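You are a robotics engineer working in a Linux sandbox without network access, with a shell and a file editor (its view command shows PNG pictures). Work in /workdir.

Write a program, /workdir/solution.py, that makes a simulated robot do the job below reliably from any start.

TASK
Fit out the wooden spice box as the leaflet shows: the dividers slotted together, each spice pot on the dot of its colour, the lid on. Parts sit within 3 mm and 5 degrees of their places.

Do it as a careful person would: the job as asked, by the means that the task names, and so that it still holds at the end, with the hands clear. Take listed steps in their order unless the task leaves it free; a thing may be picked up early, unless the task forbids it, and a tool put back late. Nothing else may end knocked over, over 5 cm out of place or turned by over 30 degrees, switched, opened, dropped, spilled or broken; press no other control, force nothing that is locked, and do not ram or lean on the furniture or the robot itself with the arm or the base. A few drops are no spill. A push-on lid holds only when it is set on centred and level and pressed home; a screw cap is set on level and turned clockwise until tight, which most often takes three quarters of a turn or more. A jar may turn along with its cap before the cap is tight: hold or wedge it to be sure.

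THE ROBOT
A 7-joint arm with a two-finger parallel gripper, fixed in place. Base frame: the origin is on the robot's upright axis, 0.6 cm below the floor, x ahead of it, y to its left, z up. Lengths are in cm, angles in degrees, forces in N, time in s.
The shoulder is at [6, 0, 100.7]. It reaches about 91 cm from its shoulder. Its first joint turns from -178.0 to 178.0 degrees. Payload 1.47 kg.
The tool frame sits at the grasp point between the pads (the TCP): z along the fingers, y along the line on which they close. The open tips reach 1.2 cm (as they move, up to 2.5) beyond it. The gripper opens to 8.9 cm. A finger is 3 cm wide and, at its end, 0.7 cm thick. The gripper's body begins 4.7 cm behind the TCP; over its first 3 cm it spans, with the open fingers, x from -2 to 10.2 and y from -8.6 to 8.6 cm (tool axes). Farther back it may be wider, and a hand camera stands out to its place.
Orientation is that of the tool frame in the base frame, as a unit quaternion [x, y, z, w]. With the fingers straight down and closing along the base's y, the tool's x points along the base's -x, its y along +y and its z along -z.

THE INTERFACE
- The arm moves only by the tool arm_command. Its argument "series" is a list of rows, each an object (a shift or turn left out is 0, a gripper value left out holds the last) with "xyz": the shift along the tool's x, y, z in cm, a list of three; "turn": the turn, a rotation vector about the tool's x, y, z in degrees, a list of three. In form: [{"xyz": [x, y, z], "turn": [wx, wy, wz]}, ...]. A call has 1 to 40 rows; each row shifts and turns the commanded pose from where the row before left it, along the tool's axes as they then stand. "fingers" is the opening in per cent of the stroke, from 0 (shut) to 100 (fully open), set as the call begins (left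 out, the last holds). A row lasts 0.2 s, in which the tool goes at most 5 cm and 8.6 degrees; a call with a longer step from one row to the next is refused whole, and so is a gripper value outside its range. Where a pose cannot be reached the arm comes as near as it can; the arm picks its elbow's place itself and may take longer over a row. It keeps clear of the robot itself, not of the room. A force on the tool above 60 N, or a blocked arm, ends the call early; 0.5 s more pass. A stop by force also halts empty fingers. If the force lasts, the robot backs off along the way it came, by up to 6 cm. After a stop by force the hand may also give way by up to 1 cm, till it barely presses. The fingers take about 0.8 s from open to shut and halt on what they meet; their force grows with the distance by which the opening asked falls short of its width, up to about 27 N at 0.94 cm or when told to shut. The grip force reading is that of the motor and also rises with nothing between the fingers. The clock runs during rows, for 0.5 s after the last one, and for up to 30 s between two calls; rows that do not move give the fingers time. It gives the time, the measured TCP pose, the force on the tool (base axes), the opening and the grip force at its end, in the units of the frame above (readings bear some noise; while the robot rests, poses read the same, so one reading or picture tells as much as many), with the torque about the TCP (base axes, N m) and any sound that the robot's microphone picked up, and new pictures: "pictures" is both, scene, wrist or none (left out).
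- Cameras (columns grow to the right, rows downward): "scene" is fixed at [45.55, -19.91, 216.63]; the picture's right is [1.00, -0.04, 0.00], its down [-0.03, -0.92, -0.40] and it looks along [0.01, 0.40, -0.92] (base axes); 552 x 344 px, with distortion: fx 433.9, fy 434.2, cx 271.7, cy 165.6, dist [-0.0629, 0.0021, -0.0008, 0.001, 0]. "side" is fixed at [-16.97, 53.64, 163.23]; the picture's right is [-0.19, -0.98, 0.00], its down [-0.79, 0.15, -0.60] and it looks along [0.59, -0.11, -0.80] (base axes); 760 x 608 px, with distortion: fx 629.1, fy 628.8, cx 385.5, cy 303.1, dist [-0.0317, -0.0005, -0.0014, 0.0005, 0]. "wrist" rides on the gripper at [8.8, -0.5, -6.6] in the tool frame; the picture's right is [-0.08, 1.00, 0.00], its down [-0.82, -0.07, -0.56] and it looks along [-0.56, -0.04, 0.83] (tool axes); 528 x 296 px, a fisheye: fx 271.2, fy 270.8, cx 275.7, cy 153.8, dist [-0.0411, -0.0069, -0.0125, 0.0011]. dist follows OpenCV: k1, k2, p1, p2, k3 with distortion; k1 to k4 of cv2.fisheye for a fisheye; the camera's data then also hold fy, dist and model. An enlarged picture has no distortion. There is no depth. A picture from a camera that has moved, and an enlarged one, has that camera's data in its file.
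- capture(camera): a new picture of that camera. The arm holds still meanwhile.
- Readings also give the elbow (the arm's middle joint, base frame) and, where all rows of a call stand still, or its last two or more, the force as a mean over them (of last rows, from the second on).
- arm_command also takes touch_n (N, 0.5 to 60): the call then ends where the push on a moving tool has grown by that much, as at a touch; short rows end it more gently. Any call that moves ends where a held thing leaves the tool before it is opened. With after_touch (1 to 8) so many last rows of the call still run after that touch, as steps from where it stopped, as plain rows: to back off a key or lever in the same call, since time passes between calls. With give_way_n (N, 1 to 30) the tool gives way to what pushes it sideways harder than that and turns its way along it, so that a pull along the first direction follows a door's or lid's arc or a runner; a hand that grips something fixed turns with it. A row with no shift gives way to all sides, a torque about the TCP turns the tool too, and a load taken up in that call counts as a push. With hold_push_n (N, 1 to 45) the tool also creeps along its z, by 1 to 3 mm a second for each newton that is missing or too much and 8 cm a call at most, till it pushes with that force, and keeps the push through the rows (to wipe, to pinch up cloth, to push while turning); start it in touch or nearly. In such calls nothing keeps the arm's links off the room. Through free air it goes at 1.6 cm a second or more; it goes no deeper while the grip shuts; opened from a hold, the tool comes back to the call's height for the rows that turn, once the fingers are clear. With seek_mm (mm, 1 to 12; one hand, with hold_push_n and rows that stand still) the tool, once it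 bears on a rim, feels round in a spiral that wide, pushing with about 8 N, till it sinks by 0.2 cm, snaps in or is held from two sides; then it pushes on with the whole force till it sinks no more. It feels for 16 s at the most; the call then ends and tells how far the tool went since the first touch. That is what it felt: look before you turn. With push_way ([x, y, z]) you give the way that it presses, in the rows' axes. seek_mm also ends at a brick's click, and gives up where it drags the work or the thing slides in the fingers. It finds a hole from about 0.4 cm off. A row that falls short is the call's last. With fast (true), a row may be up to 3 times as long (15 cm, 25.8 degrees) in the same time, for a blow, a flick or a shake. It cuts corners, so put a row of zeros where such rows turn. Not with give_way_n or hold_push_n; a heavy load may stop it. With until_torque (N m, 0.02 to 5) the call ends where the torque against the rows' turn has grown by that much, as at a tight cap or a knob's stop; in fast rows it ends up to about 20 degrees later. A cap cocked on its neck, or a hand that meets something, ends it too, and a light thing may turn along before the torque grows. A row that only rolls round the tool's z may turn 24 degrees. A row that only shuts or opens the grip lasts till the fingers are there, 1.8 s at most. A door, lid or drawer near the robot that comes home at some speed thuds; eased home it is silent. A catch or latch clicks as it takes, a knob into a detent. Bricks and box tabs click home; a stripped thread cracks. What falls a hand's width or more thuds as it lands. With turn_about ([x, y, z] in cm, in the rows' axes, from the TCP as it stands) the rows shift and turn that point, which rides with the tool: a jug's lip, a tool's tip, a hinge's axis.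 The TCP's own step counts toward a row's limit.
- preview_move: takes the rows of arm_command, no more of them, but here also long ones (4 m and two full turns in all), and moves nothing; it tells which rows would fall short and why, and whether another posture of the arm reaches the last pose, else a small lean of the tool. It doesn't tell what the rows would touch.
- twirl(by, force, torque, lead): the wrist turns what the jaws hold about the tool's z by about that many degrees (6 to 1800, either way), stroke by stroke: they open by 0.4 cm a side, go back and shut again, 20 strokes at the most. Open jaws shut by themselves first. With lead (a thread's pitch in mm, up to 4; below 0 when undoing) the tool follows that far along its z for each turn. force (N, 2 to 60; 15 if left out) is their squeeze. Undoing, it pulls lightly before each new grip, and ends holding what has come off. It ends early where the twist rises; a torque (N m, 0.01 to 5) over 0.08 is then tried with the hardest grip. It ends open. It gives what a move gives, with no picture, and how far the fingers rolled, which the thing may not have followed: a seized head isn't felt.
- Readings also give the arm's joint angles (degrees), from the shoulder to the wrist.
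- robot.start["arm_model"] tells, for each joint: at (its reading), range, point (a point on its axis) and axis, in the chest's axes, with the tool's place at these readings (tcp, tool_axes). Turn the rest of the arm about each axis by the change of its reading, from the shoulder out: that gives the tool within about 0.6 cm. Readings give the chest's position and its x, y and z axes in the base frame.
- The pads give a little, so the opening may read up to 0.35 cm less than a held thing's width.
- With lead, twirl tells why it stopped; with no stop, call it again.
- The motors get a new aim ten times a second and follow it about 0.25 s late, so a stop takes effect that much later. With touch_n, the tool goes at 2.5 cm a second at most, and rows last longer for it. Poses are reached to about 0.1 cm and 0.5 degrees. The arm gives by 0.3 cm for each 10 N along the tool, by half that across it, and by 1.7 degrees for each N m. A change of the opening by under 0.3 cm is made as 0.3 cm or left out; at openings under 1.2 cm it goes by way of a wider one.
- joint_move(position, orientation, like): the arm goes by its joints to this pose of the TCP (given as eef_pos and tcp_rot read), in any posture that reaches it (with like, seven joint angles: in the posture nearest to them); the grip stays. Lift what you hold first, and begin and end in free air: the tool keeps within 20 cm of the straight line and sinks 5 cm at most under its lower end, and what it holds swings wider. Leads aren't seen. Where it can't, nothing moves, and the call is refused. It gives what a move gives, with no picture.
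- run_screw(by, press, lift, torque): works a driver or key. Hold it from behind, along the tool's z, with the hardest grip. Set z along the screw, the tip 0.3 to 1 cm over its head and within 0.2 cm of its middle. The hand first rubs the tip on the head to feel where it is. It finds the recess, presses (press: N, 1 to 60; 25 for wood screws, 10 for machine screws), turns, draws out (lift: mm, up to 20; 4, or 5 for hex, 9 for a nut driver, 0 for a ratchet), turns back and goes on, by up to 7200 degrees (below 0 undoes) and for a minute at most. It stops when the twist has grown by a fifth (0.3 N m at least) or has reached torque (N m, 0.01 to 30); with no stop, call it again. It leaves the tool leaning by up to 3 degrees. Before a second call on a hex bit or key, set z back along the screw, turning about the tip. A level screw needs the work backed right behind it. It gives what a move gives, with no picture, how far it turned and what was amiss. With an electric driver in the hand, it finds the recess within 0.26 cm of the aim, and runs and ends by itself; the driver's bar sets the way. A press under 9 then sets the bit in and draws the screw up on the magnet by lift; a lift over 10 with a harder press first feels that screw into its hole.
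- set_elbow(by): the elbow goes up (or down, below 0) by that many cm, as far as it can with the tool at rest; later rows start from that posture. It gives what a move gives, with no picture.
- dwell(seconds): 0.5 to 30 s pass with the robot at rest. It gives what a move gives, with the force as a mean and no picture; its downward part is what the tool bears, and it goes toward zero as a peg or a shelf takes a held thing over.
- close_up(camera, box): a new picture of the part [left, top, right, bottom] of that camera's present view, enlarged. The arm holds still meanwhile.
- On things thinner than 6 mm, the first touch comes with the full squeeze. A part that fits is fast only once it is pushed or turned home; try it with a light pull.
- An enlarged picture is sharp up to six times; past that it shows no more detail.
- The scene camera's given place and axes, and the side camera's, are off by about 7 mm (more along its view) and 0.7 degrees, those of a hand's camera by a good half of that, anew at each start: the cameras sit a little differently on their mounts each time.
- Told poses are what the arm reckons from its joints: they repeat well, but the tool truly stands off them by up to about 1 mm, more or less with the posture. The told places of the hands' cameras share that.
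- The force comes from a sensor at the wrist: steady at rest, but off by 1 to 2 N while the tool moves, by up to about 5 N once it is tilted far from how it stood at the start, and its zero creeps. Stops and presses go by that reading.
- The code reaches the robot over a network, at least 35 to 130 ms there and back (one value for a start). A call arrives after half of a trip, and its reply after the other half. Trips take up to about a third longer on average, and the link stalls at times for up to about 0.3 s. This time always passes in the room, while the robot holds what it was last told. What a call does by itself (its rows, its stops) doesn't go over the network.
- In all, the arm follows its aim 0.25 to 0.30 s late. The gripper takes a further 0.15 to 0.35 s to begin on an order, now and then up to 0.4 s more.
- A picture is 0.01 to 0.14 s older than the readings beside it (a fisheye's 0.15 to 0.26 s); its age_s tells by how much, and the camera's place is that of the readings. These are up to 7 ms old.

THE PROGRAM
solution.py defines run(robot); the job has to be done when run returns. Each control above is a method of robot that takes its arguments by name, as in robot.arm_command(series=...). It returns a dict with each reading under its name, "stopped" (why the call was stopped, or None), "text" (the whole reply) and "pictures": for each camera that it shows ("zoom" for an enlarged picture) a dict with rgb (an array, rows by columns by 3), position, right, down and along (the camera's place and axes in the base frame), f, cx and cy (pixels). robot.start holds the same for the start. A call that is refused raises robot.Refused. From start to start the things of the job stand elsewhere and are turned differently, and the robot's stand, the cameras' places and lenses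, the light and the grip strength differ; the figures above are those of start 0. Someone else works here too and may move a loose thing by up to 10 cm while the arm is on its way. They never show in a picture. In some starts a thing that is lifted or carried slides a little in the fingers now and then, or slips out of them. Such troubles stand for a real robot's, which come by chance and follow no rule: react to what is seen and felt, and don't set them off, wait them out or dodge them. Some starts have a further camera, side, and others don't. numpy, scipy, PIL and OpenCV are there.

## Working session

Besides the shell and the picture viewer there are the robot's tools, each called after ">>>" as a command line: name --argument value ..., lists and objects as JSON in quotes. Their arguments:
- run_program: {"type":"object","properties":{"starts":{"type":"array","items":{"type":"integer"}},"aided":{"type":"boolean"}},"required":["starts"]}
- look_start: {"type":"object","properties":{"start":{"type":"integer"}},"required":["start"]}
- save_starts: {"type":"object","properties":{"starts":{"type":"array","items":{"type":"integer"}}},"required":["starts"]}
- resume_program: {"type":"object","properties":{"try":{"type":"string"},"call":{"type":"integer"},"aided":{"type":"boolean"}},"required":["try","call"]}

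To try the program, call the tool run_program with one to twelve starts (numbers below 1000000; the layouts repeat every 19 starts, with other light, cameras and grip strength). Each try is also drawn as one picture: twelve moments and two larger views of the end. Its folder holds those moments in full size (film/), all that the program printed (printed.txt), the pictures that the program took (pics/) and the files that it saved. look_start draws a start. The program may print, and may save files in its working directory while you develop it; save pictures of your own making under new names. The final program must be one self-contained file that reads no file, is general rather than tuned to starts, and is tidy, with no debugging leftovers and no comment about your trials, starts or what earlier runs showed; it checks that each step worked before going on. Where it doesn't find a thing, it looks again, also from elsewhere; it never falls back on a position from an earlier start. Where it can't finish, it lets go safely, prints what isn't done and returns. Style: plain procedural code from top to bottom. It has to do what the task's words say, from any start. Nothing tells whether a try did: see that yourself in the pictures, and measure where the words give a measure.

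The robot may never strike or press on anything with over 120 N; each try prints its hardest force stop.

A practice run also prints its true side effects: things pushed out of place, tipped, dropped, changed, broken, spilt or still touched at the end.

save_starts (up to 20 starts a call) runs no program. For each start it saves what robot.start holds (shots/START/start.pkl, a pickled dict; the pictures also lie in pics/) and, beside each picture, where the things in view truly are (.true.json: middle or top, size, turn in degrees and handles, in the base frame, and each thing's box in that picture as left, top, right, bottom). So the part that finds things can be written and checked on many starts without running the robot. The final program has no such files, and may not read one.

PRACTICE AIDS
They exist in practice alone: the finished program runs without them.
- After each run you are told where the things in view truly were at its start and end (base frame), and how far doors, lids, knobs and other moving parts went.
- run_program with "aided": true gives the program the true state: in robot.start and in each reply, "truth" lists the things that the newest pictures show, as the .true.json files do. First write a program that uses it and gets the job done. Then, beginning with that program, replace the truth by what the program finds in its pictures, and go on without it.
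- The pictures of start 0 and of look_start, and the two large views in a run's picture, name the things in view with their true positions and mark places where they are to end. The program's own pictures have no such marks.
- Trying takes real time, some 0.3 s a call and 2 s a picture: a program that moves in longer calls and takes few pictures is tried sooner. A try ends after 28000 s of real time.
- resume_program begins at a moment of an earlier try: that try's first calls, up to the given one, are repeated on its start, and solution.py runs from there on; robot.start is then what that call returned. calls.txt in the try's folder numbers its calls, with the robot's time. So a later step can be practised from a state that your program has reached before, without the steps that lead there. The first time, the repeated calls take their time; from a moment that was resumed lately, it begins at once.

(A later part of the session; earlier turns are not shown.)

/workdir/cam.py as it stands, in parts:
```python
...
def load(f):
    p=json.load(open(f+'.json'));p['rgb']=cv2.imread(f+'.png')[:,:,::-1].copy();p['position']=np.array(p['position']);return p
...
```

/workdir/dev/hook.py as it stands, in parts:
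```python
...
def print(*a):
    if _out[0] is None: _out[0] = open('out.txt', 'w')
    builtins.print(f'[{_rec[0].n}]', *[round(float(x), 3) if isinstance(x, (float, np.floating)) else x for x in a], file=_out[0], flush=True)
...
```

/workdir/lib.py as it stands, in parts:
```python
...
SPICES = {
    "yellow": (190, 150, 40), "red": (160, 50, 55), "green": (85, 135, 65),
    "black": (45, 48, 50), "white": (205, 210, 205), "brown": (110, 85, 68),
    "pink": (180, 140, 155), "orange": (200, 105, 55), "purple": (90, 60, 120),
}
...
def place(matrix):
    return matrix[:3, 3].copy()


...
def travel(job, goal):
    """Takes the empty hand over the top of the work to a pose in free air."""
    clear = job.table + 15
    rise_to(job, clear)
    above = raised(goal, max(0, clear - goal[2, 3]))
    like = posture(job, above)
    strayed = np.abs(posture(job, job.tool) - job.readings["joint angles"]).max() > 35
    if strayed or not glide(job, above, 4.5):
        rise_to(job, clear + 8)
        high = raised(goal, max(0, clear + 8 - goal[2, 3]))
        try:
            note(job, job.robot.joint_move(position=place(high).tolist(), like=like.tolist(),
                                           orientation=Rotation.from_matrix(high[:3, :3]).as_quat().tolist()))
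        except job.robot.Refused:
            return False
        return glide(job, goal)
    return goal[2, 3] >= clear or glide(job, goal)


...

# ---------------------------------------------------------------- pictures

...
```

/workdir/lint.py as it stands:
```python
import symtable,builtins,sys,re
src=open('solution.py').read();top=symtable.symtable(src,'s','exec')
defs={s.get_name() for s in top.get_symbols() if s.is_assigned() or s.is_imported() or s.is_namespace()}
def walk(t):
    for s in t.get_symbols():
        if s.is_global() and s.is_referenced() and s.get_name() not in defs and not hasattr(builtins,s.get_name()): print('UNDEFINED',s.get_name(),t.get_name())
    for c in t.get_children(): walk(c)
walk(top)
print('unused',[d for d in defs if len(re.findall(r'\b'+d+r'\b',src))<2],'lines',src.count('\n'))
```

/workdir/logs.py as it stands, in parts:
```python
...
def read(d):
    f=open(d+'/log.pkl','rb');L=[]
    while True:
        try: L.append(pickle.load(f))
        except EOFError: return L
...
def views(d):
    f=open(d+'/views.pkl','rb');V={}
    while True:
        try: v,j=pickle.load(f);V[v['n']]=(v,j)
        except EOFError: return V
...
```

View /workdir/pics/m.png

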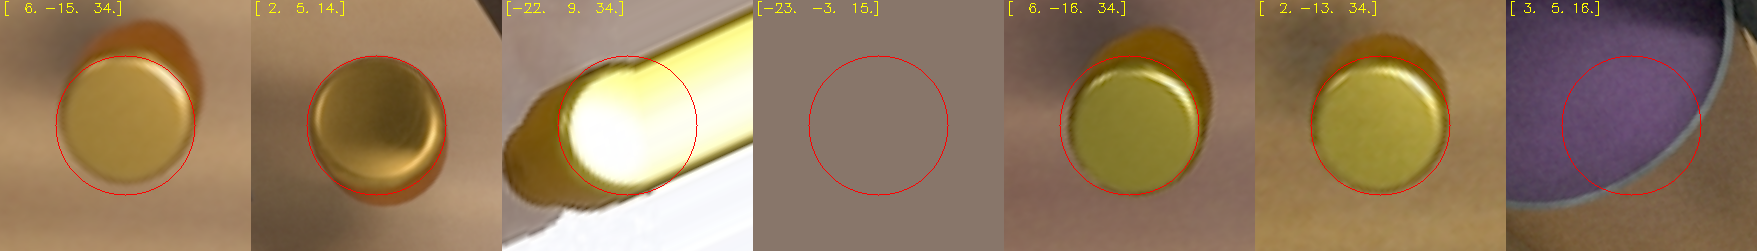

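```bash
cd /workdir && cat > t5.py <<'E'
from lib import *
import logs,pickle,glob
np.set_printoptions(precision=2,suppress=True,linewidth=220)
L=logs.read('runs/011_start4')
for i in (351,354,355,357): print(i,L[i][0],len(L[i][1].get('series',[])),L[i][2]['eef_pos'],L[i][2]['joint angles'])
for i in (352,356,363): print([t['centre'] for t in L[i][2]['truth'] if 'lid' in t['name']],place(logs.views('runs/011_start4')[i][0]['camera']),place(logs.views('runs/011_start4')[i][0]['tool']))
print(L[356][2]['text'][:300], L[356][2]['pictures']['zoom'])
for d in glob.glob('runs/01[01]_*'):
    L=logs.read(d);last={}
    for i,(n,k,r) in enumerate(L):
        if 'eef_pos' in r: p=r['eef_pos']
        for t in r.get('truth',[]):
            if 'centre' not in t or t['name'].endswith('divider'): continue
            if t['name'] in last and norm(np.subtract(last[t['name']],t['centre']))>.7 and abs(last[t['name']][2]-t['centre'][2])<.2: print(d,i,t['name'],last[t['name']],t['centre'])
            last[t['name']]=t['centre']
D=pickle.load(open('cols_011.pkl','rb'))
for off in (12,40,80):
  for wb in (1,.6):
    for wl in (.15,.3,.5):
        def f(c):
            c=np.asarray(c,float);m=c.mean(-1,keepdims=True);s=np.log(c+8+m*off/100);return np.stack([s[...,0]-s[...,1],wb*(s[...,2]-(s[...,0]+s[...,1])/2),wl*s.mean(-1)],-1)
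        R=[];E=[]
        for d,n,c,rgb,ref in D:
            e={k:norm(f(rgb)-f(ref[k])) for k in SPICES};k=min([k for k in e if k!=c],key=e.get);R.append((round(e[c]/e[k],2),c,k));E.append(e[c])
        R.sort();print(off,wb,wl,*R[-1],*R[-30],round(max(E),2))
E
python3 t5.py
```

```text
351 arm_command 5 [65.06, 27.4, 104.77] [37.6, 23.7, -16.8, 78.1, 8.1, 64.2, -4.8]
354 arm_command 9 [57.54, 19.73, 88.57] [38.0, 10.4, -17.0, 126.9, 7.1, 22.2, -5.1]
355 arm_command 5 [57.63, 19.72, 85.09] [36.4, 14.7, -14.9, 128.2, 10.8, 16.6, -7.8]
357 arm_command 12 [57.52, 19.64, 103.59] [37.7, -1.3, -16.7, 114.3, -0.6, 45.8, 0.6]
[[82.2, 9.3, 76.8]] [ 71.24  30.48 113.91] [ 65.09  27.41 104.79]
[[82.2, 9.3, 76.8]] [63.06 21.95 94.9 ] [57.64 19.73 85.09]
[[82.2, 9.3, 76.8]] [ 76.35  -6.64 113.91] [ 69.45  -6.14 104.82]
1.27 times; it has an f, cx and cy of its own {'position': array([62.97, 22.05, 94.54]), 'right': array([ 0.35, -0.94,  0.03]), 'down': array([-0.91, -0.33,  0.25]), 'along': array([-0.22, -0.12, -0.97]), 'f': 366.2, 'cx': 264.9, 'cy': 325.8, 'age_s': 0.194}
runs/011_start3 169 green spice pot [18.1, 50.5, 84.4] [56.8, 26.1, 84.5]
runs/011_start3 189 black spice pot [18.2, 39.8, 84.4] [42.8, 31.3, 84.5]
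runs/011_start3 209 white spice pot [30.5, 40.8, 84.5] [47.4, 26.4, 84.6]
runs/011_start3 251 brown spice pot [24.7, 36.7, 84.4] [52.1, 21.6, 84.4]
runs/011_start3 275 pink spice pot [23.4, 47.1, 84.5] [37.8, 26.7, 84.4]
runs/011_start3 295 yellow spice pot [26.2, 57.0, 85.2] [42.7, 21.8, 85.1]
runs/011_start3 317 purple spice pot [34.3, 46.6, 84.4] [47.0, 16.9, 84.4]
runs/011_start3 366 spice box lid [74.4, 14.6, 85.3] [47.3, 26.4, 85.4]
runs/010_start7 149 yellow spice pot [32.5, 45.3, 84.4] [65.6, 34.0, 84.4]
runs/010_start7 169 red spice pot [45.3, 56.7, 84.3] [69.9, 28.8, 84.2]
runs/010_start7 221 black spice pot [38.5, 54.9, 84.3] [60.5, 29.8, 84.3]
runs/010_start7 243 white spice pot [45.4, 46.4, 84.2] [64.5, 24.6, 84.2]
runs/010_start7 265 brown spice pot [55.2, 44.6, 84.4] [69.0, 19.4, 84.4]
runs/010_start7 285 pink spice pot [50.6, 52.9, 84.3] [55.1, 25.6, 84.4]
runs/010_start7 307 orange spice pot [48.3, 39.1, 84.3] [59.5, 20.3, 84.4]
runs/010_start7 327 purple spice pot [43.6, 34.1, 84.4] [63.7, 15.1, 84.5]
runs/011_start5 132 yellow spice pot [44.1, 45.6, 83.9] [55.3, 35.6, 83.9]
runs/011_start5 156 red spice pot [30.7, 52.5, 84.0] [59.7, 30.6, 83.9]
runs/011_start5 178 green spice pot [30.3, 35.8, 83.9] [64.2, 25.6, 83.8]
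runs/011_start5 198 black spice pot [25.0, 50.1, 84.0] [50.3, 31.2, 84.1]
runs/011_start5 220 white spice pot [26.8, 43.0, 83.8] [54.7, 26.1, 83.9]
runs/011_start5 240 brown spice pot [41.4, 51.6, 83.9] [59.0, 21.1, 83.9]
runs/011_start5 260 pink spice pot [35.8, 48.7, 84.6] [45.2, 26.7, 84.5]
runs/011_start5 282 orange spice pot [38.2, 39.6, 83.9] [49.6, 21.7, 83.8]
runs/011_start5 304 purple spice pot [35.6, 57.5, 83.9] [54.2, 16.7, 83.9]
runs/011_start5 310 purple spice pot [29.7, 41.9, 102.3] [66.9, 0.3, 102.3]
runs/011_start5 336 purple spice pot [87.8, 12.0, 88.2] [60.2, 29.2, 88.1]
runs/011_start5 336 spice box lid [81.7, 10.2, 85.2] [54.5, 26.1, 85.1]
runs/011_start4 134 yellow spice pot [22.2, 44.2, 84.1] [57.8, 29.3, 84.2]
runs/011_start4 156 red spice pot [25.6, 30.0, 83.1] [62.0, 24.3, 83.2]
runs/011_start4 176 green spice pot [17.5, 37.1, 83.2] [66.7, 19.6, 83.3]
runs/011_start4 198 black spice pot [41.6, 39.2, 83.2] [52.6, 24.9, 83.2]
runs/011_start4 244 white spice pot [31.4, 36.6, 83.1] [57.2, 19.8, 83.1]
runs/011_start4 264 brown spice pot [36.7, 32.4, 83.2] [61.7, 15.0, 83.2]
runs/011_start4 284 pink spice pot [35.5, 42.8, 83.8] [47.8, 20.2, 83.8]
runs/011_start4 306 orange spice pot [31.8, 28.6, 83.3] [52.3, 15.3, 83.3]
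runs/011_start4 326 purple spice pot [35.9, 45.2, 76.4] [37.0, 33.6, 76.4]
runs/011_start4 373 spice box lid [82.1, 9.3, 84.1] [57.2, 19.9, 84.1]
runs/011_start0 49 wooden spice box [53.0, 39.1, 76.6] [51.4, 40.9, 76.6]
12 1 0.15 2.02 orange red 0.51 red brown 0.46
12 1 0.3 2.01 orange red 0.53 white black 0.46
12 1 0.5 1.98 orange red 0.79 orange red 0.46
12 0.6 0.15 1.24 orange red 0.53 orange red 0.28
12 0.6 0.3 1.24 orange red 0.6 brown black 0.28
12 0.6 0.5 1.22 orange red 0.64 yellow orange 0.37
40 1 0.15 1.67 orange red 0.52 brown pink 0.31
40 1 0.3 1.66 orange red 0.62 white pink 0.31
40 1 0.5 1.65 orange red 0.75 yellow orange 0.38
40 0.6 0.15 1.03 orange red 0.49 yellow brown 0.19
40 0.6 0.3 1.04 orange red 0.51 black brown 0.23
40 0.6 0.5 1.41 brown black 0.66 black brown 0.38
80 1 0.15 1.45 orange red 0.54 brown pink 0.21
80 1 0.3 1.45 orange red 0.63 yellow orange 0.23
80 1 0.5 1.47 orange red 0.69 black purple 0.39
80 0.6 0.15 0.9 orange red 0.47 yellow brown 0.13
80 0.6 0.3 1.08 brown black 0.55 red orange 0.23
80 0.6 0.5 1.78 brown black 0.68 black brown 0.39
```

```bash
cd /workdir && ls && cat build.sh && wc -l src/*.py dev/*
```

```text
__pycache__
build.sh
cal0.npy
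cal0.py
cam.py
cols_011.pkl
dev
geo.py
kin.py
lib.py
lint.py
logs.py
mont.py
o.sh
pics
runs
score.py
shots
solution.py
src
start0
summ.py
t1.py
t2.py
t3.py
t4.py
t5.py
v1.py
#!/bin/bash
cd /workdir
if [ -z "$1" ]; then cat src/[0-9]*.py | grep -v '# DEV' > solution.py; else cat src/[0-9]*.py dev/hook.py "$@" > solution.py; fi
cat src/[0-9]*.py > lib.py
python3 -m py_compile solution.py
python3 lint.py
  275 src/10_base.py
  195 src/20_see.py
  116 src/30_box.py
  148 src/40_parts.py
  180 src/50_handle.py
   29 src/80_begin.py
    1 dev/full.py
   51 dev/hook.py
   12 dev/survey.py
 1007 total
```

```bash
cd /workdir && cat src/10_base.py src/20_see.py
```

```text
"""Fits out the spice box: pale dividers, dark dividers, nine pots, lid.

Lengths are in cm and angles in degrees. A pose is a 4 x 4 matrix in the base frame.
The box's frame lies in the middle of its floor, with y pointing away from the label.
The frame of a divider, a pot or the lid lies in the middle of its top.
"""
from itertools import product
from types import SimpleNamespace

import cv2
import numpy as np
from numpy.linalg import inv, norm
from scipy.ndimage import gaussian_filter1d, maximum_filter
from scipy.optimize import least_squares
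from scipy.spatial.transform import Rotation

# The kit. Heights in the box count from its floor.
FLOOR, PITCH, DOT_RADIUS = 0.8, 6.7, 1.7
WALL_IN, WALL_OUT, WALL_TOP = 9.75, 10.5, 3.2
BOX_HALF, LEDGE_TOP = 11.35, 1.2
DIVIDER_HALF, DIVIDER_THICK, DIVIDER_HIGH, REST_FLOOR = 9.65, 0.6, 3.0, 0.6
POT_RADIUS, POT_MOUTH, POT_HIGH, TRAY_FLOOR = 2.45, 2.33, 4.4, 0.4
LID_WINDOW, LID_HIGH, LID_TOP, KNOB_RADIUS, KNOB_HIGH = 9.3, 3.6, 5.0, 1.4, 2.9

# The dots in the leaflet's order, from the back row to the front, with their rough colours.
SPICES = {
    "yellow": (190, 150, 40), "red": (160, 50, 55), "green": (85, 135, 65),
    "black": (45, 48, 50), "white": (205, 210, 205), "brown": (110, 85, 68),
    "pink": (180, 140, 155), "orange": (200, 105, 55), "purple": (90, 60, 120),
}
COLOURS = {
    "floor": (95, 135, 145), "wood": (95, 62, 55), "brass": (198, 165, 62),
    "pale": (219, 200, 154), "dark": (63, 65, 69),
}
COOLER = (-1, 0.75, 0.5)  # the change of colour from wood to the blue floor or to a green ground

UP = np.array([0.0, 0.0, 1.0])
SHUT, OPEN = 0.0, 8.9
CARRY = 7.5  # height of a carried part above the table
LEAST_TURN, LEAST_SHIFT = 1.3, 0.3  # the arm rounds smaller rows off


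# ---------------------------------------------------------------- geometry

def pose(xyz=(0, 0, 0), turn=(0, 0, 0)):
    matrix = np.eye(4)
    matrix[:3, :3] = cv2.Rodrigues(np.radians(np.array(turn, float)))[0]
    matrix[:3, 3] = xyz
    return matrix


def level(xyz, yaw=0.0):
    return pose(xyz, (0, 0, yaw))


def hand(xyz, yaw, lean=0.0):
    """Fingers down, the camera on the side that yaw points to; lean swings the tips that way."""
    return level(xyz, yaw) @ pose(turn=(0, -lean, 0)) @ pose(turn=(180, 0, 0))


def raised(matrix, height):
    return pose(UP * height) @ matrix


def place(matrix):
    return matrix[:3, 3].copy()


def turn_of(matrix):
    return Rotation.from_matrix(matrix[:3, :3]).as_rotvec(degrees=True)


def bearing(vector):
    return np.degrees(np.arctan2(vector[1], vector[0]))


def yaw_of(matrix):
    return bearing(matrix[:3, 0])


def tilt_of(matrix):
    return np.degrees(np.arccos(np.clip(matrix[2, 2], -1, 1)))


def wrap(angle, period=360.0):
    return (angle + period / 2) % period - period / 2


def apart(first, second):
    """Distance between two poses, seen from above."""
    return norm(first[:2, 3] - second[:2, 3])


def moved(matrix, points):
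    return np.asarray(points, float) @ matrix[:3, :3].T + matrix[:3, 3]


def ring(count):
    angles = np.arange(count) * 2 * np.pi / count
    return np.c_[np.cos(angles), np.sin(angles), np.zeros(count)]


def block(xs, ys, zs):
    return np.array([(x, y, z) for x in xs for y in ys for z in zs], float)


def drum(radius, low, high):
    return np.vstack([ring(16) * radius + UP * low, ring(16) * radius + UP * high])


def four_sides():
    return [level((0, 0, 0), yaw) for yaw in (0, 90, 180, 270)]


def dot_of(colour):
    row, column = divmod(list(SPICES).index(colour), 3)
    return np.array([column - 1, 1 - row, 0]) * PITCH


def parts_in_order():
    """The parts as the leaflet lists them.

    seat: the part's pose in the box; turns: the ways round that it may go in; solids: convex pieces
    that enclose it; width and opening: where it is gripped, and the fingers' opening before that;
    entry: how far above its seat it is lined up, and play: how closely; push: the force that seats it.
    """
    divider = dict(kind="divider", turns=(0, 180), width=DIVIDER_THICK, opening=2.2, entry=3.8, play=0.06, push=6,
                   solids=[block((-DIVIDER_HALF, DIVIDER_HALF), (-0.5, 0.5), (0.1, -DIVIDER_HIGH))])
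    pot = dict(kind="pot", turns=(45, 135, 225, 315), width=2 * POT_RADIUS, opening=6.0, entry=5.2, play=0.09, push=3,
               solids=[drum(POT_RADIUS + 0.25, -POT_HIGH, 0.1)])
    bar = block((LID_WINDOW - 0.3, BOX_HALF + 0.3), (-BOX_HALF, BOX_HALF), (0, -LID_HIGH))
    lid = dict(kind="lid", turns=(0, 90, 180, 270), width=2 * KNOB_RADIUS, opening=4.5, entry=4.2, play=0.12, push=6,
               solids=[moved(side, bar) for side in four_sides()] + [drum(KNOB_RADIUS + 0.2, 0, KNOB_HIGH)])
    parts = [dict(divider, name=f"{side} {colour} divider", colour=colour,
                  seat=level((0, 0, DIVIDER_HIGH), yaw) @ pose((0, PITCH / 2, 0)))
             for side, colour, yaw in (("back", "pale", 0), ("front", "pale", 180),
                                       ("left", "dark", 90), ("right", "dark", 270))]
    parts += [dict(pot, name=f"{colour} pot", colour=colour, seat=pose(dot_of(colour) + UP * POT_HIGH))
              for colour in SPICES]
    parts += [dict(lid, name="lid", colour="brass", seat=pose(UP * LID_TOP))]
    return [SimpleNamespace(**part) for part in parts]


# ---------------------------------------------------------------- the arm

def note(job, reply, aim=None):
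    """Keeps a reply's readings and the commanded pose; tells whether the call ran to its end."""
    job.tool = job.aim = pose(reply["eef_pos"], Rotation.from_quat(reply["tcp_rot"]).as_rotvec(degrees=True))
    job.readings = reply
    done = not reply["stopped"] and "out of reach" not in reply["text"]
    if done and aim is not None:
        lag = inv(aim) @ job.tool
        job.aim = aim @ pose(0.35 * place(lag), 0.35 * turn_of(lag))
    return done


def tip_reach(width):
    """How far the finger tips stand beyond the TCP; the fingers swing on links."""
    return np.sqrt(5.5 ** 2 - (width / 2 - 0.9) ** 2) - 3.0


def outward(job, xyz):
    return bearing(xyz - job.shoulder)


def in_reach(job, goal, spare=1.2):
    points = np.array(job.model["point"])
    stretch = norm(points[3] - points[1]) + norm(points[5] - points[3])
    wrist = np.array(job.model["tool_axes"]) @ (points[5] - job.model["tcp"])
    shoulder = moved(inv(goal), job.shoulder)
    needed = np.hypot(norm(shoulder[:2]) - norm(wrist[:2]), shoulder[2] - wrist[2])
    return 17 < needed < stretch - spare


def posture(job, goal):
    """Joint angles for a pose with the elbow up and the wrist unflipped."""
    model = job.model
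    heading = outward(job, place(goal))
    angles = np.array([heading, 20, 0, 100, 0, 55, wrap(heading - yaw_of(goal))])
    for _ in range(60):
        chain, axes, points = job.chest, [], []
        for axis, point, change in zip(np.array(model["axis"]), np.array(model["point"]), angles - model["at"]):
            axes.append(chain[:3, :3] @ axis)
            points.append(moved(chain, point))
            chain = chain @ pose(point, axis * change) @ pose(-point)
        tcp = moved(chain, model["tcp"])
        twist = goal[:3, :3] @ model["tool_axes"] @ chain[:3, :3].T
        miss = np.r_[place(goal) - tcp, 20 * np.radians(turn_of(twist))]
        slope = np.hstack([np.cross(axes, tcp - points), 20 * np.array(axes)]).T
        step = np.linalg.solve(slope.T @ slope + np.diag([4, 4, 60, 4, 12, 4, 4]), slope.T @ miss)
        angles = angles + np.clip(np.degrees(step), -10, 10)
    return np.clip(angles, *np.array(model["range"]).T)


def follow(job, path, **options):
    """Sends a list of poses as rows."""
    steps = [inv(before) @ after for before, after in zip([job.aim] + path, path)]
    rows = [{"xyz": place(step).tolist(), "turn": turn_of(step).tolist()} for step in steps]
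    return all(note(job, job.robot.arm_command(series=rows[first:first + 40], **options), path[first:first + 40][-1])
               for first in range(0, len(rows), 40))


def line(job, start, goal, stride):
    """Poses along a straight line; the hand turns the way round that its last joint allows."""
    swing = wrap(yaw_of(goal) - yaw_of(start))
    heading = [outward(job, place(end)) for end in (start, goal)]
    roll = wrap(yaw_of(start) - heading[0]) + swing - wrap(heading[1] - heading[0])
    swing += wrap(roll) - roll
    rest = turn_of(inv(start) @ level((0, 0, 0), -swing) @ goal)
    shift = place(goal) - place(start)
    count = int(max(norm(shift) / stride, (abs(swing) + norm(rest)) / 7)) + 1
    turning = min(count, int(max(abs(swing), norm(rest)) / LEAST_TURN))
    path = []
    for index in range(1, count + 1):
        part = min(1, index / turning) if turning else 0
        path.append(level((0, 0, 0), swing * part) @ start @ pose(turn=rest * part))
        path[-1][:3, 3] = place(start) + shift * index / count
    return path


def glide(job, goal, stride=3.5):
    """Moves straight through free air and ends with a row that is long enough to be exact."""
    near = level(place(goal) + UP * LEAST_SHIFT, LEAST_TURN) @ pose(-place(goal)) @ goal
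    return follow(job, line(job, job.aim, raised(goal, LEAST_SHIFT), stride) + [near, goal, goal, goal])


def shift_by(job, shift, stride=2.0, **options):
    """Moves without turning."""
    count = max(1, int(norm(shift) / stride))
    return follow(job, [pose(np.array(shift) * (index + 1) / count) @ job.aim for index in range(count)], **options)


def rise_to(job, height):
    if height > job.tool[2, 3] + LEAST_SHIFT:
        shift_by(job, UP * (height - job.tool[2, 3]), 1.5)


def feel_down(job, height, force, stride=LEAST_SHIFT):
    """Lowers the TCP to a height; tells whether it got there without touching anything."""
    return shift_by(job, UP * (height - job.tool[2, 3]), stride, touch_n=force)


def travel(job, goal):
    """Takes the empty hand over the top of the work to a pose in free air."""
    clear = job.table + 15
    rise_to(job, clear)
    above = raised(goal, max(0, clear - goal[2, 3]))
    like = posture(job, above)
    strayed = np.abs(posture(job, job.tool) - job.readings["joint angles"]).max() > 35
    if strayed or not glide(job, above, 4.5):
        rise_to(job, clear + 8)
        high = raised(goal, max(0, clear + 8 - goal[2, 3]))
        try:
            note(job, job.robot.joint_move(position=place(high).tolist(), like=like.tolist(),
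                                           orientation=Rotation.from_matrix(high[:3, :3]).as_quat().tolist()))
        except job.robot.Refused:
            return False
        return glide(job, goal)
    return goal[2, 3] >= clear or glide(job, goal)


def set_fingers(job, width):
    """Opens or shuts the fingers and gives the width at which they stop."""
    follow(job, [job.aim] * 3, fingers=float(np.clip(100 * width / OPEN, 0, 100)))
    return job.readings["width"]


def least_lean(job, poses_for, leans=range(0, 66, 3)):
    """The first lean of the hand at which all of the poses for it are in reach."""
    for spare in (1.2, 0.4):
        for lean in leans:
            if all(in_reach(job, goal, spare) for goal in poses_for(lean)):
                return lean
    return None


# ---------------------------------------------------------------- pictures

def told_camera(picture):
    left, _, right = np.linalg.svd(np.array([picture["right"], picture["down"], picture["along"]]).T)
    camera = pose(picture["position"])
    camera[:3, :3] = left @ right
    return camera


def close_up(job, camera, box):
    picture = job.robot.close_up(camera=camera, box=[int(side) for side in box])["pictures"]["zoom"]
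    return SimpleNamespace(rgb=np.float32(picture["rgb"]), camera=told_camera(picture), f=picture["f"],
                           middle=np.array([picture["cx"], picture["cy"]]), fingers=[])


def look(job, spread=32.0):
    """An undistorted picture from the hand camera, spread degrees to either side."""
    lens = job.robot.start["pictures"]["wrist"]
    height, width = lens["rgb"].shape[:2]
    side = lens["f"] * np.radians(spread)
    middle = lens["cy"] + lens["f"] * np.radians(29 - tilt_of(job.mount))
    view = close_up(job, "wrist", [max(0, lens["cx"] - side), max(0, 2 * middle - height),
                                   min(width, lens["cx"] + side), min(height, 2 * middle)])
    job.tool = view.tool = view.camera @ inv(job.mount)
    view.camera = view.camera @ job.camera_error
    gap = job.readings["width"] / 2
    tip = tip_reach(2 * gap)
    for sign in (-1, 1):
        finger = block((-1.7, 1.7), (sign * (gap - 0.05), sign * (gap + 1.3)), (tip + 0.2, tip - 5))
        knuckle = block((-2.0, 2.0), (sign * gap, sign * (gap + 4.5)), (tip - 4, tip - 7))
        view.fingers += [moved(view.tool, finger), moved(view.tool, knuckle)]
    return view


def viewpoint(job, target, yaw, lean, distance):
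    """The hand's pose that puts a point in the middle of its picture, clear of the fingers."""
    goal = hand((0, 0, 0), yaw, lean)
    ahead = place(job.mount @ job.camera_error) + distance * pose(turn=(0, -24, 0))[:3, 2]
    goal[:3, 3] = target - goal[:3, :3] @ ahead
    return goal


def look_at(job, target, distance=32.0, turn=0.0, lean=15, spread=32.0):
    """Looks at a point from above; None where the arm cannot get there."""
    yaw = outward(job, target) + turn
    lean = least_lean(job, lambda lean: [viewpoint(job, target, yaw, lean, distance)],
                      [*range(lean, 66, 3), *range(lean, -20, -3)])
    if lean is None or not travel(job, viewpoint(job, target, yaw, lean, distance)):
        return None
    return look(job, spread)


def pixels(view, points):
    local = (points - view.camera[:3, 3]) @ view.camera[:3, :3]
    return view.f * local[..., :2] / np.maximum(local[..., 2:], 0.3) + view.middle


def colours_at(view, points):
    spots = np.float32(pixels(view, points))
    found = cv2.remap(view.rgb, spots.reshape(len(spots), -1, 2), None, cv2.INTER_LINEAR,
                      borderMode=cv2.BORDER_REPLICATE)
    return found.reshape(points.shape)


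def in_sight(view, points, solids=()):
    """Which points lie in the picture and clear of the fingers and of some convex solids."""
    height, width = view.rgb.shape[:2]
    clear = np.zeros((height, width), np.uint8)
    clear[4:-4, 4:-4] = 1
    for solid in [*view.fingers, *solids]:
        cv2.fillConvexPoly(clear, cv2.convexHull(np.int32(pixels(view, solid))), 0)
    spots = np.clip(pixels(view, points), 0, [width - 1, height - 1]).astype(int)
    return clear[spots[..., 1], spots[..., 0]] > 0


def shade(rgb):
    """Colours on a scale on which the light only adds a constant."""
    return np.log(np.float32(rgb) + 12)


def tinted(rgb):
    """Like shade, but with more weight on hue than on brightness."""
    shades = shade(rgb)
    return shades - 0.75 * shades.mean(axis=-1, keepdims=True)


def grid(half_x, half_y, fineness):
    xs, ys = (np.arange(-round(half * fineness), round(half * fineness) + 1) / fineness for half in (half_x, half_y))
    return np.meshgrid(xs, ys)


def plan(view, frame, half, fineness):
    """The picture laid out on the xy plane of a frame: colours and the points that they belong to."""
    x, y = grid(half, half, fineness)
    points = moved(frame, np.dstack([x, y, 0 * x]))
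    blur = 0.4 * view.f / norm(place(frame) - place(view.camera)) / fineness
    soft = SimpleNamespace(**{**vars(view), "rgb": cv2.GaussianBlur(view.rgb, (0, 0), blur)})
    return colours_at(soft, points), points


def search(view, middle, radius, yaws, pattern, fineness, feature, count=1, method=cv2.TM_CCORR):
    """The best matches (score, pose) of a level pattern within a radius of a point."""
    half = radius + norm(pattern.shape[:2]) / fineness / 2
    image, _ = plan(view, level(middle), half, fineness)
    centre, span = len(image) // 2, round(radius * fineness)
    rows, columns = pattern.shape[0] // 2 + span, pattern.shape[1] // 2 + span
    x, y = grid(radius, radius, fineness)
    matches = []
    for yaw in yaws:
        turned = cv2.warpAffine(image, cv2.getRotationMatrix2D((centre, centre), float(yaw), 1), image.shape[:2],
                                borderMode=cv2.BORDER_REPLICATE)
        part = turned[centre - rows:centre + rows + 1, centre - columns:centre + columns + 1]
        scores = cv2.matchTemplate(np.float32(feature(part)), np.float32(pattern), method)
        scores[np.hypot(x, y) > radius] = -1
        for _ in range(count):
            best = np.unravel_index(scores.argmax(), scores.shape)
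            matches.append((scores[best], level(middle, yaw) @ pose((x[best], y[best], 0))))
            scores[np.hypot((x - x[best]) / 6, y - y[best]) < 2] = -1
    kept = []
    for score, match in sorted(matches, key=lambda entry: -entry[0]):
        if len(kept) < count and all(norm(place(inv(other) @ match) / (6, 1, 1)) > 2 for _, other in kept):
            kept.append((score, match))
    return kept


def edge(points, across, along, change=(0, 0, 0)):
    """Edge points of a model: place, way out of the face, way along the edge, expected change of colour."""
    return np.stack(np.broadcast_arrays(np.array(points, float), across, along, change), axis=1)


def circle_edge(middle, radius, count, change=(0, 0, 0)):
    spokes = ring(count)
    return edge(middle + radius * spokes, spokes, np.cross(UP, spokes) * 0.08, change)


def trace(view, frame, edges, reach):
    """Finds a model's edges within reach of their places: pixels, normals in the picture, contrast."""
    points = moved(frame, edges[:, 0])
    across, along = edges[:, 1] @ frame[:3, :3].T, edges[:, 2] @ frame[:3, :3].T
    steps = np.linspace(-1.25 * reach, 1.25 * reach, 61)
    samples = points[:, None] + steps[:, None] * across[:, None]
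    profile = np.mean([colours_at(view, samples + part * along[:, None]) for part in np.linspace(-1, 1, 7)], axis=0)
    per_step = np.median(norm(pixels(view, samples[:, 31]) - pixels(view, samples[:, 30]), axis=1))
    blur = max(1.2, 0.6 / per_step)
    slope = gaussian_filter1d(profile, blur, axis=1, order=1, mode="nearest") * blur * 2.5
    size = norm(edges[:, 3], axis=1, keepdims=True)
    signed = np.einsum("nsc,nc->ns", slope, edges[:, 3] / np.maximum(size, 1e-9))
    strength = np.where(size > 0, signed, norm(slope, axis=2))
    before, here, after = strength[:, 5:-7], strength[:, 6:-6], strength[:, 7:-5]
    peaks = np.where((here >= before) & (here > after), np.maximum(here, 0), 0)
    pick = np.arange(len(points)), np.argmax(peaks >= 0.5 * peaks.max(axis=1, keepdims=True), axis=1)
    bend = np.maximum(2 * here[pick] - before[pick] - after[pick], 1e-6)
    offset = steps[6 + pick[1]] + np.clip((after[pick] - before[pick]) / bend, -1, 1) / 2 * (steps[1] - steps[0])
    tangent = pixels(view, points + along) - pixels(view, points - along)
    normal = tangent[:, ::-1] * (1, -1) / np.maximum(norm(tangent, axis=1, keepdims=True), 1e-9)
    return pixels(view, points + offset[:, None] * across), normal, peaks[pick]


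def fit(views, guess, model, freedom, reaches=(0.6, 0.3, 0.15)):
    """Fits a model's edges to some pictures.

    model(view, frame) gives the edges in sight. freedom tells how far the guess may be off along and about
    each of its axes. Gives the pose and, for each picture, the share of the edges that lie where it puts them.
    """
    freedom = np.array(freedom, float)
    free = np.flatnonzero(freedom)

    def posed(values):
        change = np.zeros(6)
        change[free] = values * freedom[free]
        return guess @ pose(change[:3], change[3:])

    def misses(values):
        frame = posed(values)
        return np.concatenate([np.sum((pixels(views[index], moved(frame, points)) - spots) * normals, axis=1)
                               for index, points, spots, normals, _ in traces])

    values, shares = np.zeros(len(free)), np.zeros(len(views))
    for reach in reaches:
        models = [model(view, posed(values)) for view in views]
        traces = [(index, edges[:, 0], *trace(views[index], posed(values), edges, reach))
                  for index, edges in enumerate(models) if len(edges) >= 10]
        if not traces:
            return guess, np.zeros(len(views))
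        owner = np.concatenate([[index] * len(points) for index, points, *_ in traces])
        clear = np.concatenate([contrast > 2.5 for *_, contrast in traces])
        per_cm = np.array([view.f / norm(place(posed(values)) - place(view.camera)) for view in views])[owner]
        for widen in (4, 2, 1, 1, 1):
            weights = 1.5 * clear / np.hypot(1, misses(values) / np.maximum(0.5, 0.2 * reach * per_cm) / widen)
            values = least_squares(lambda values: np.r_[weights * misses(values), values], values, method="lm").x
    hits = clear & (np.abs(misses(values)) < np.maximum(1.0, 0.06 * per_cm))
    for index in set(owner):
        shares[index] = hits[owner == index].mean()
    return posed(values), shares
```

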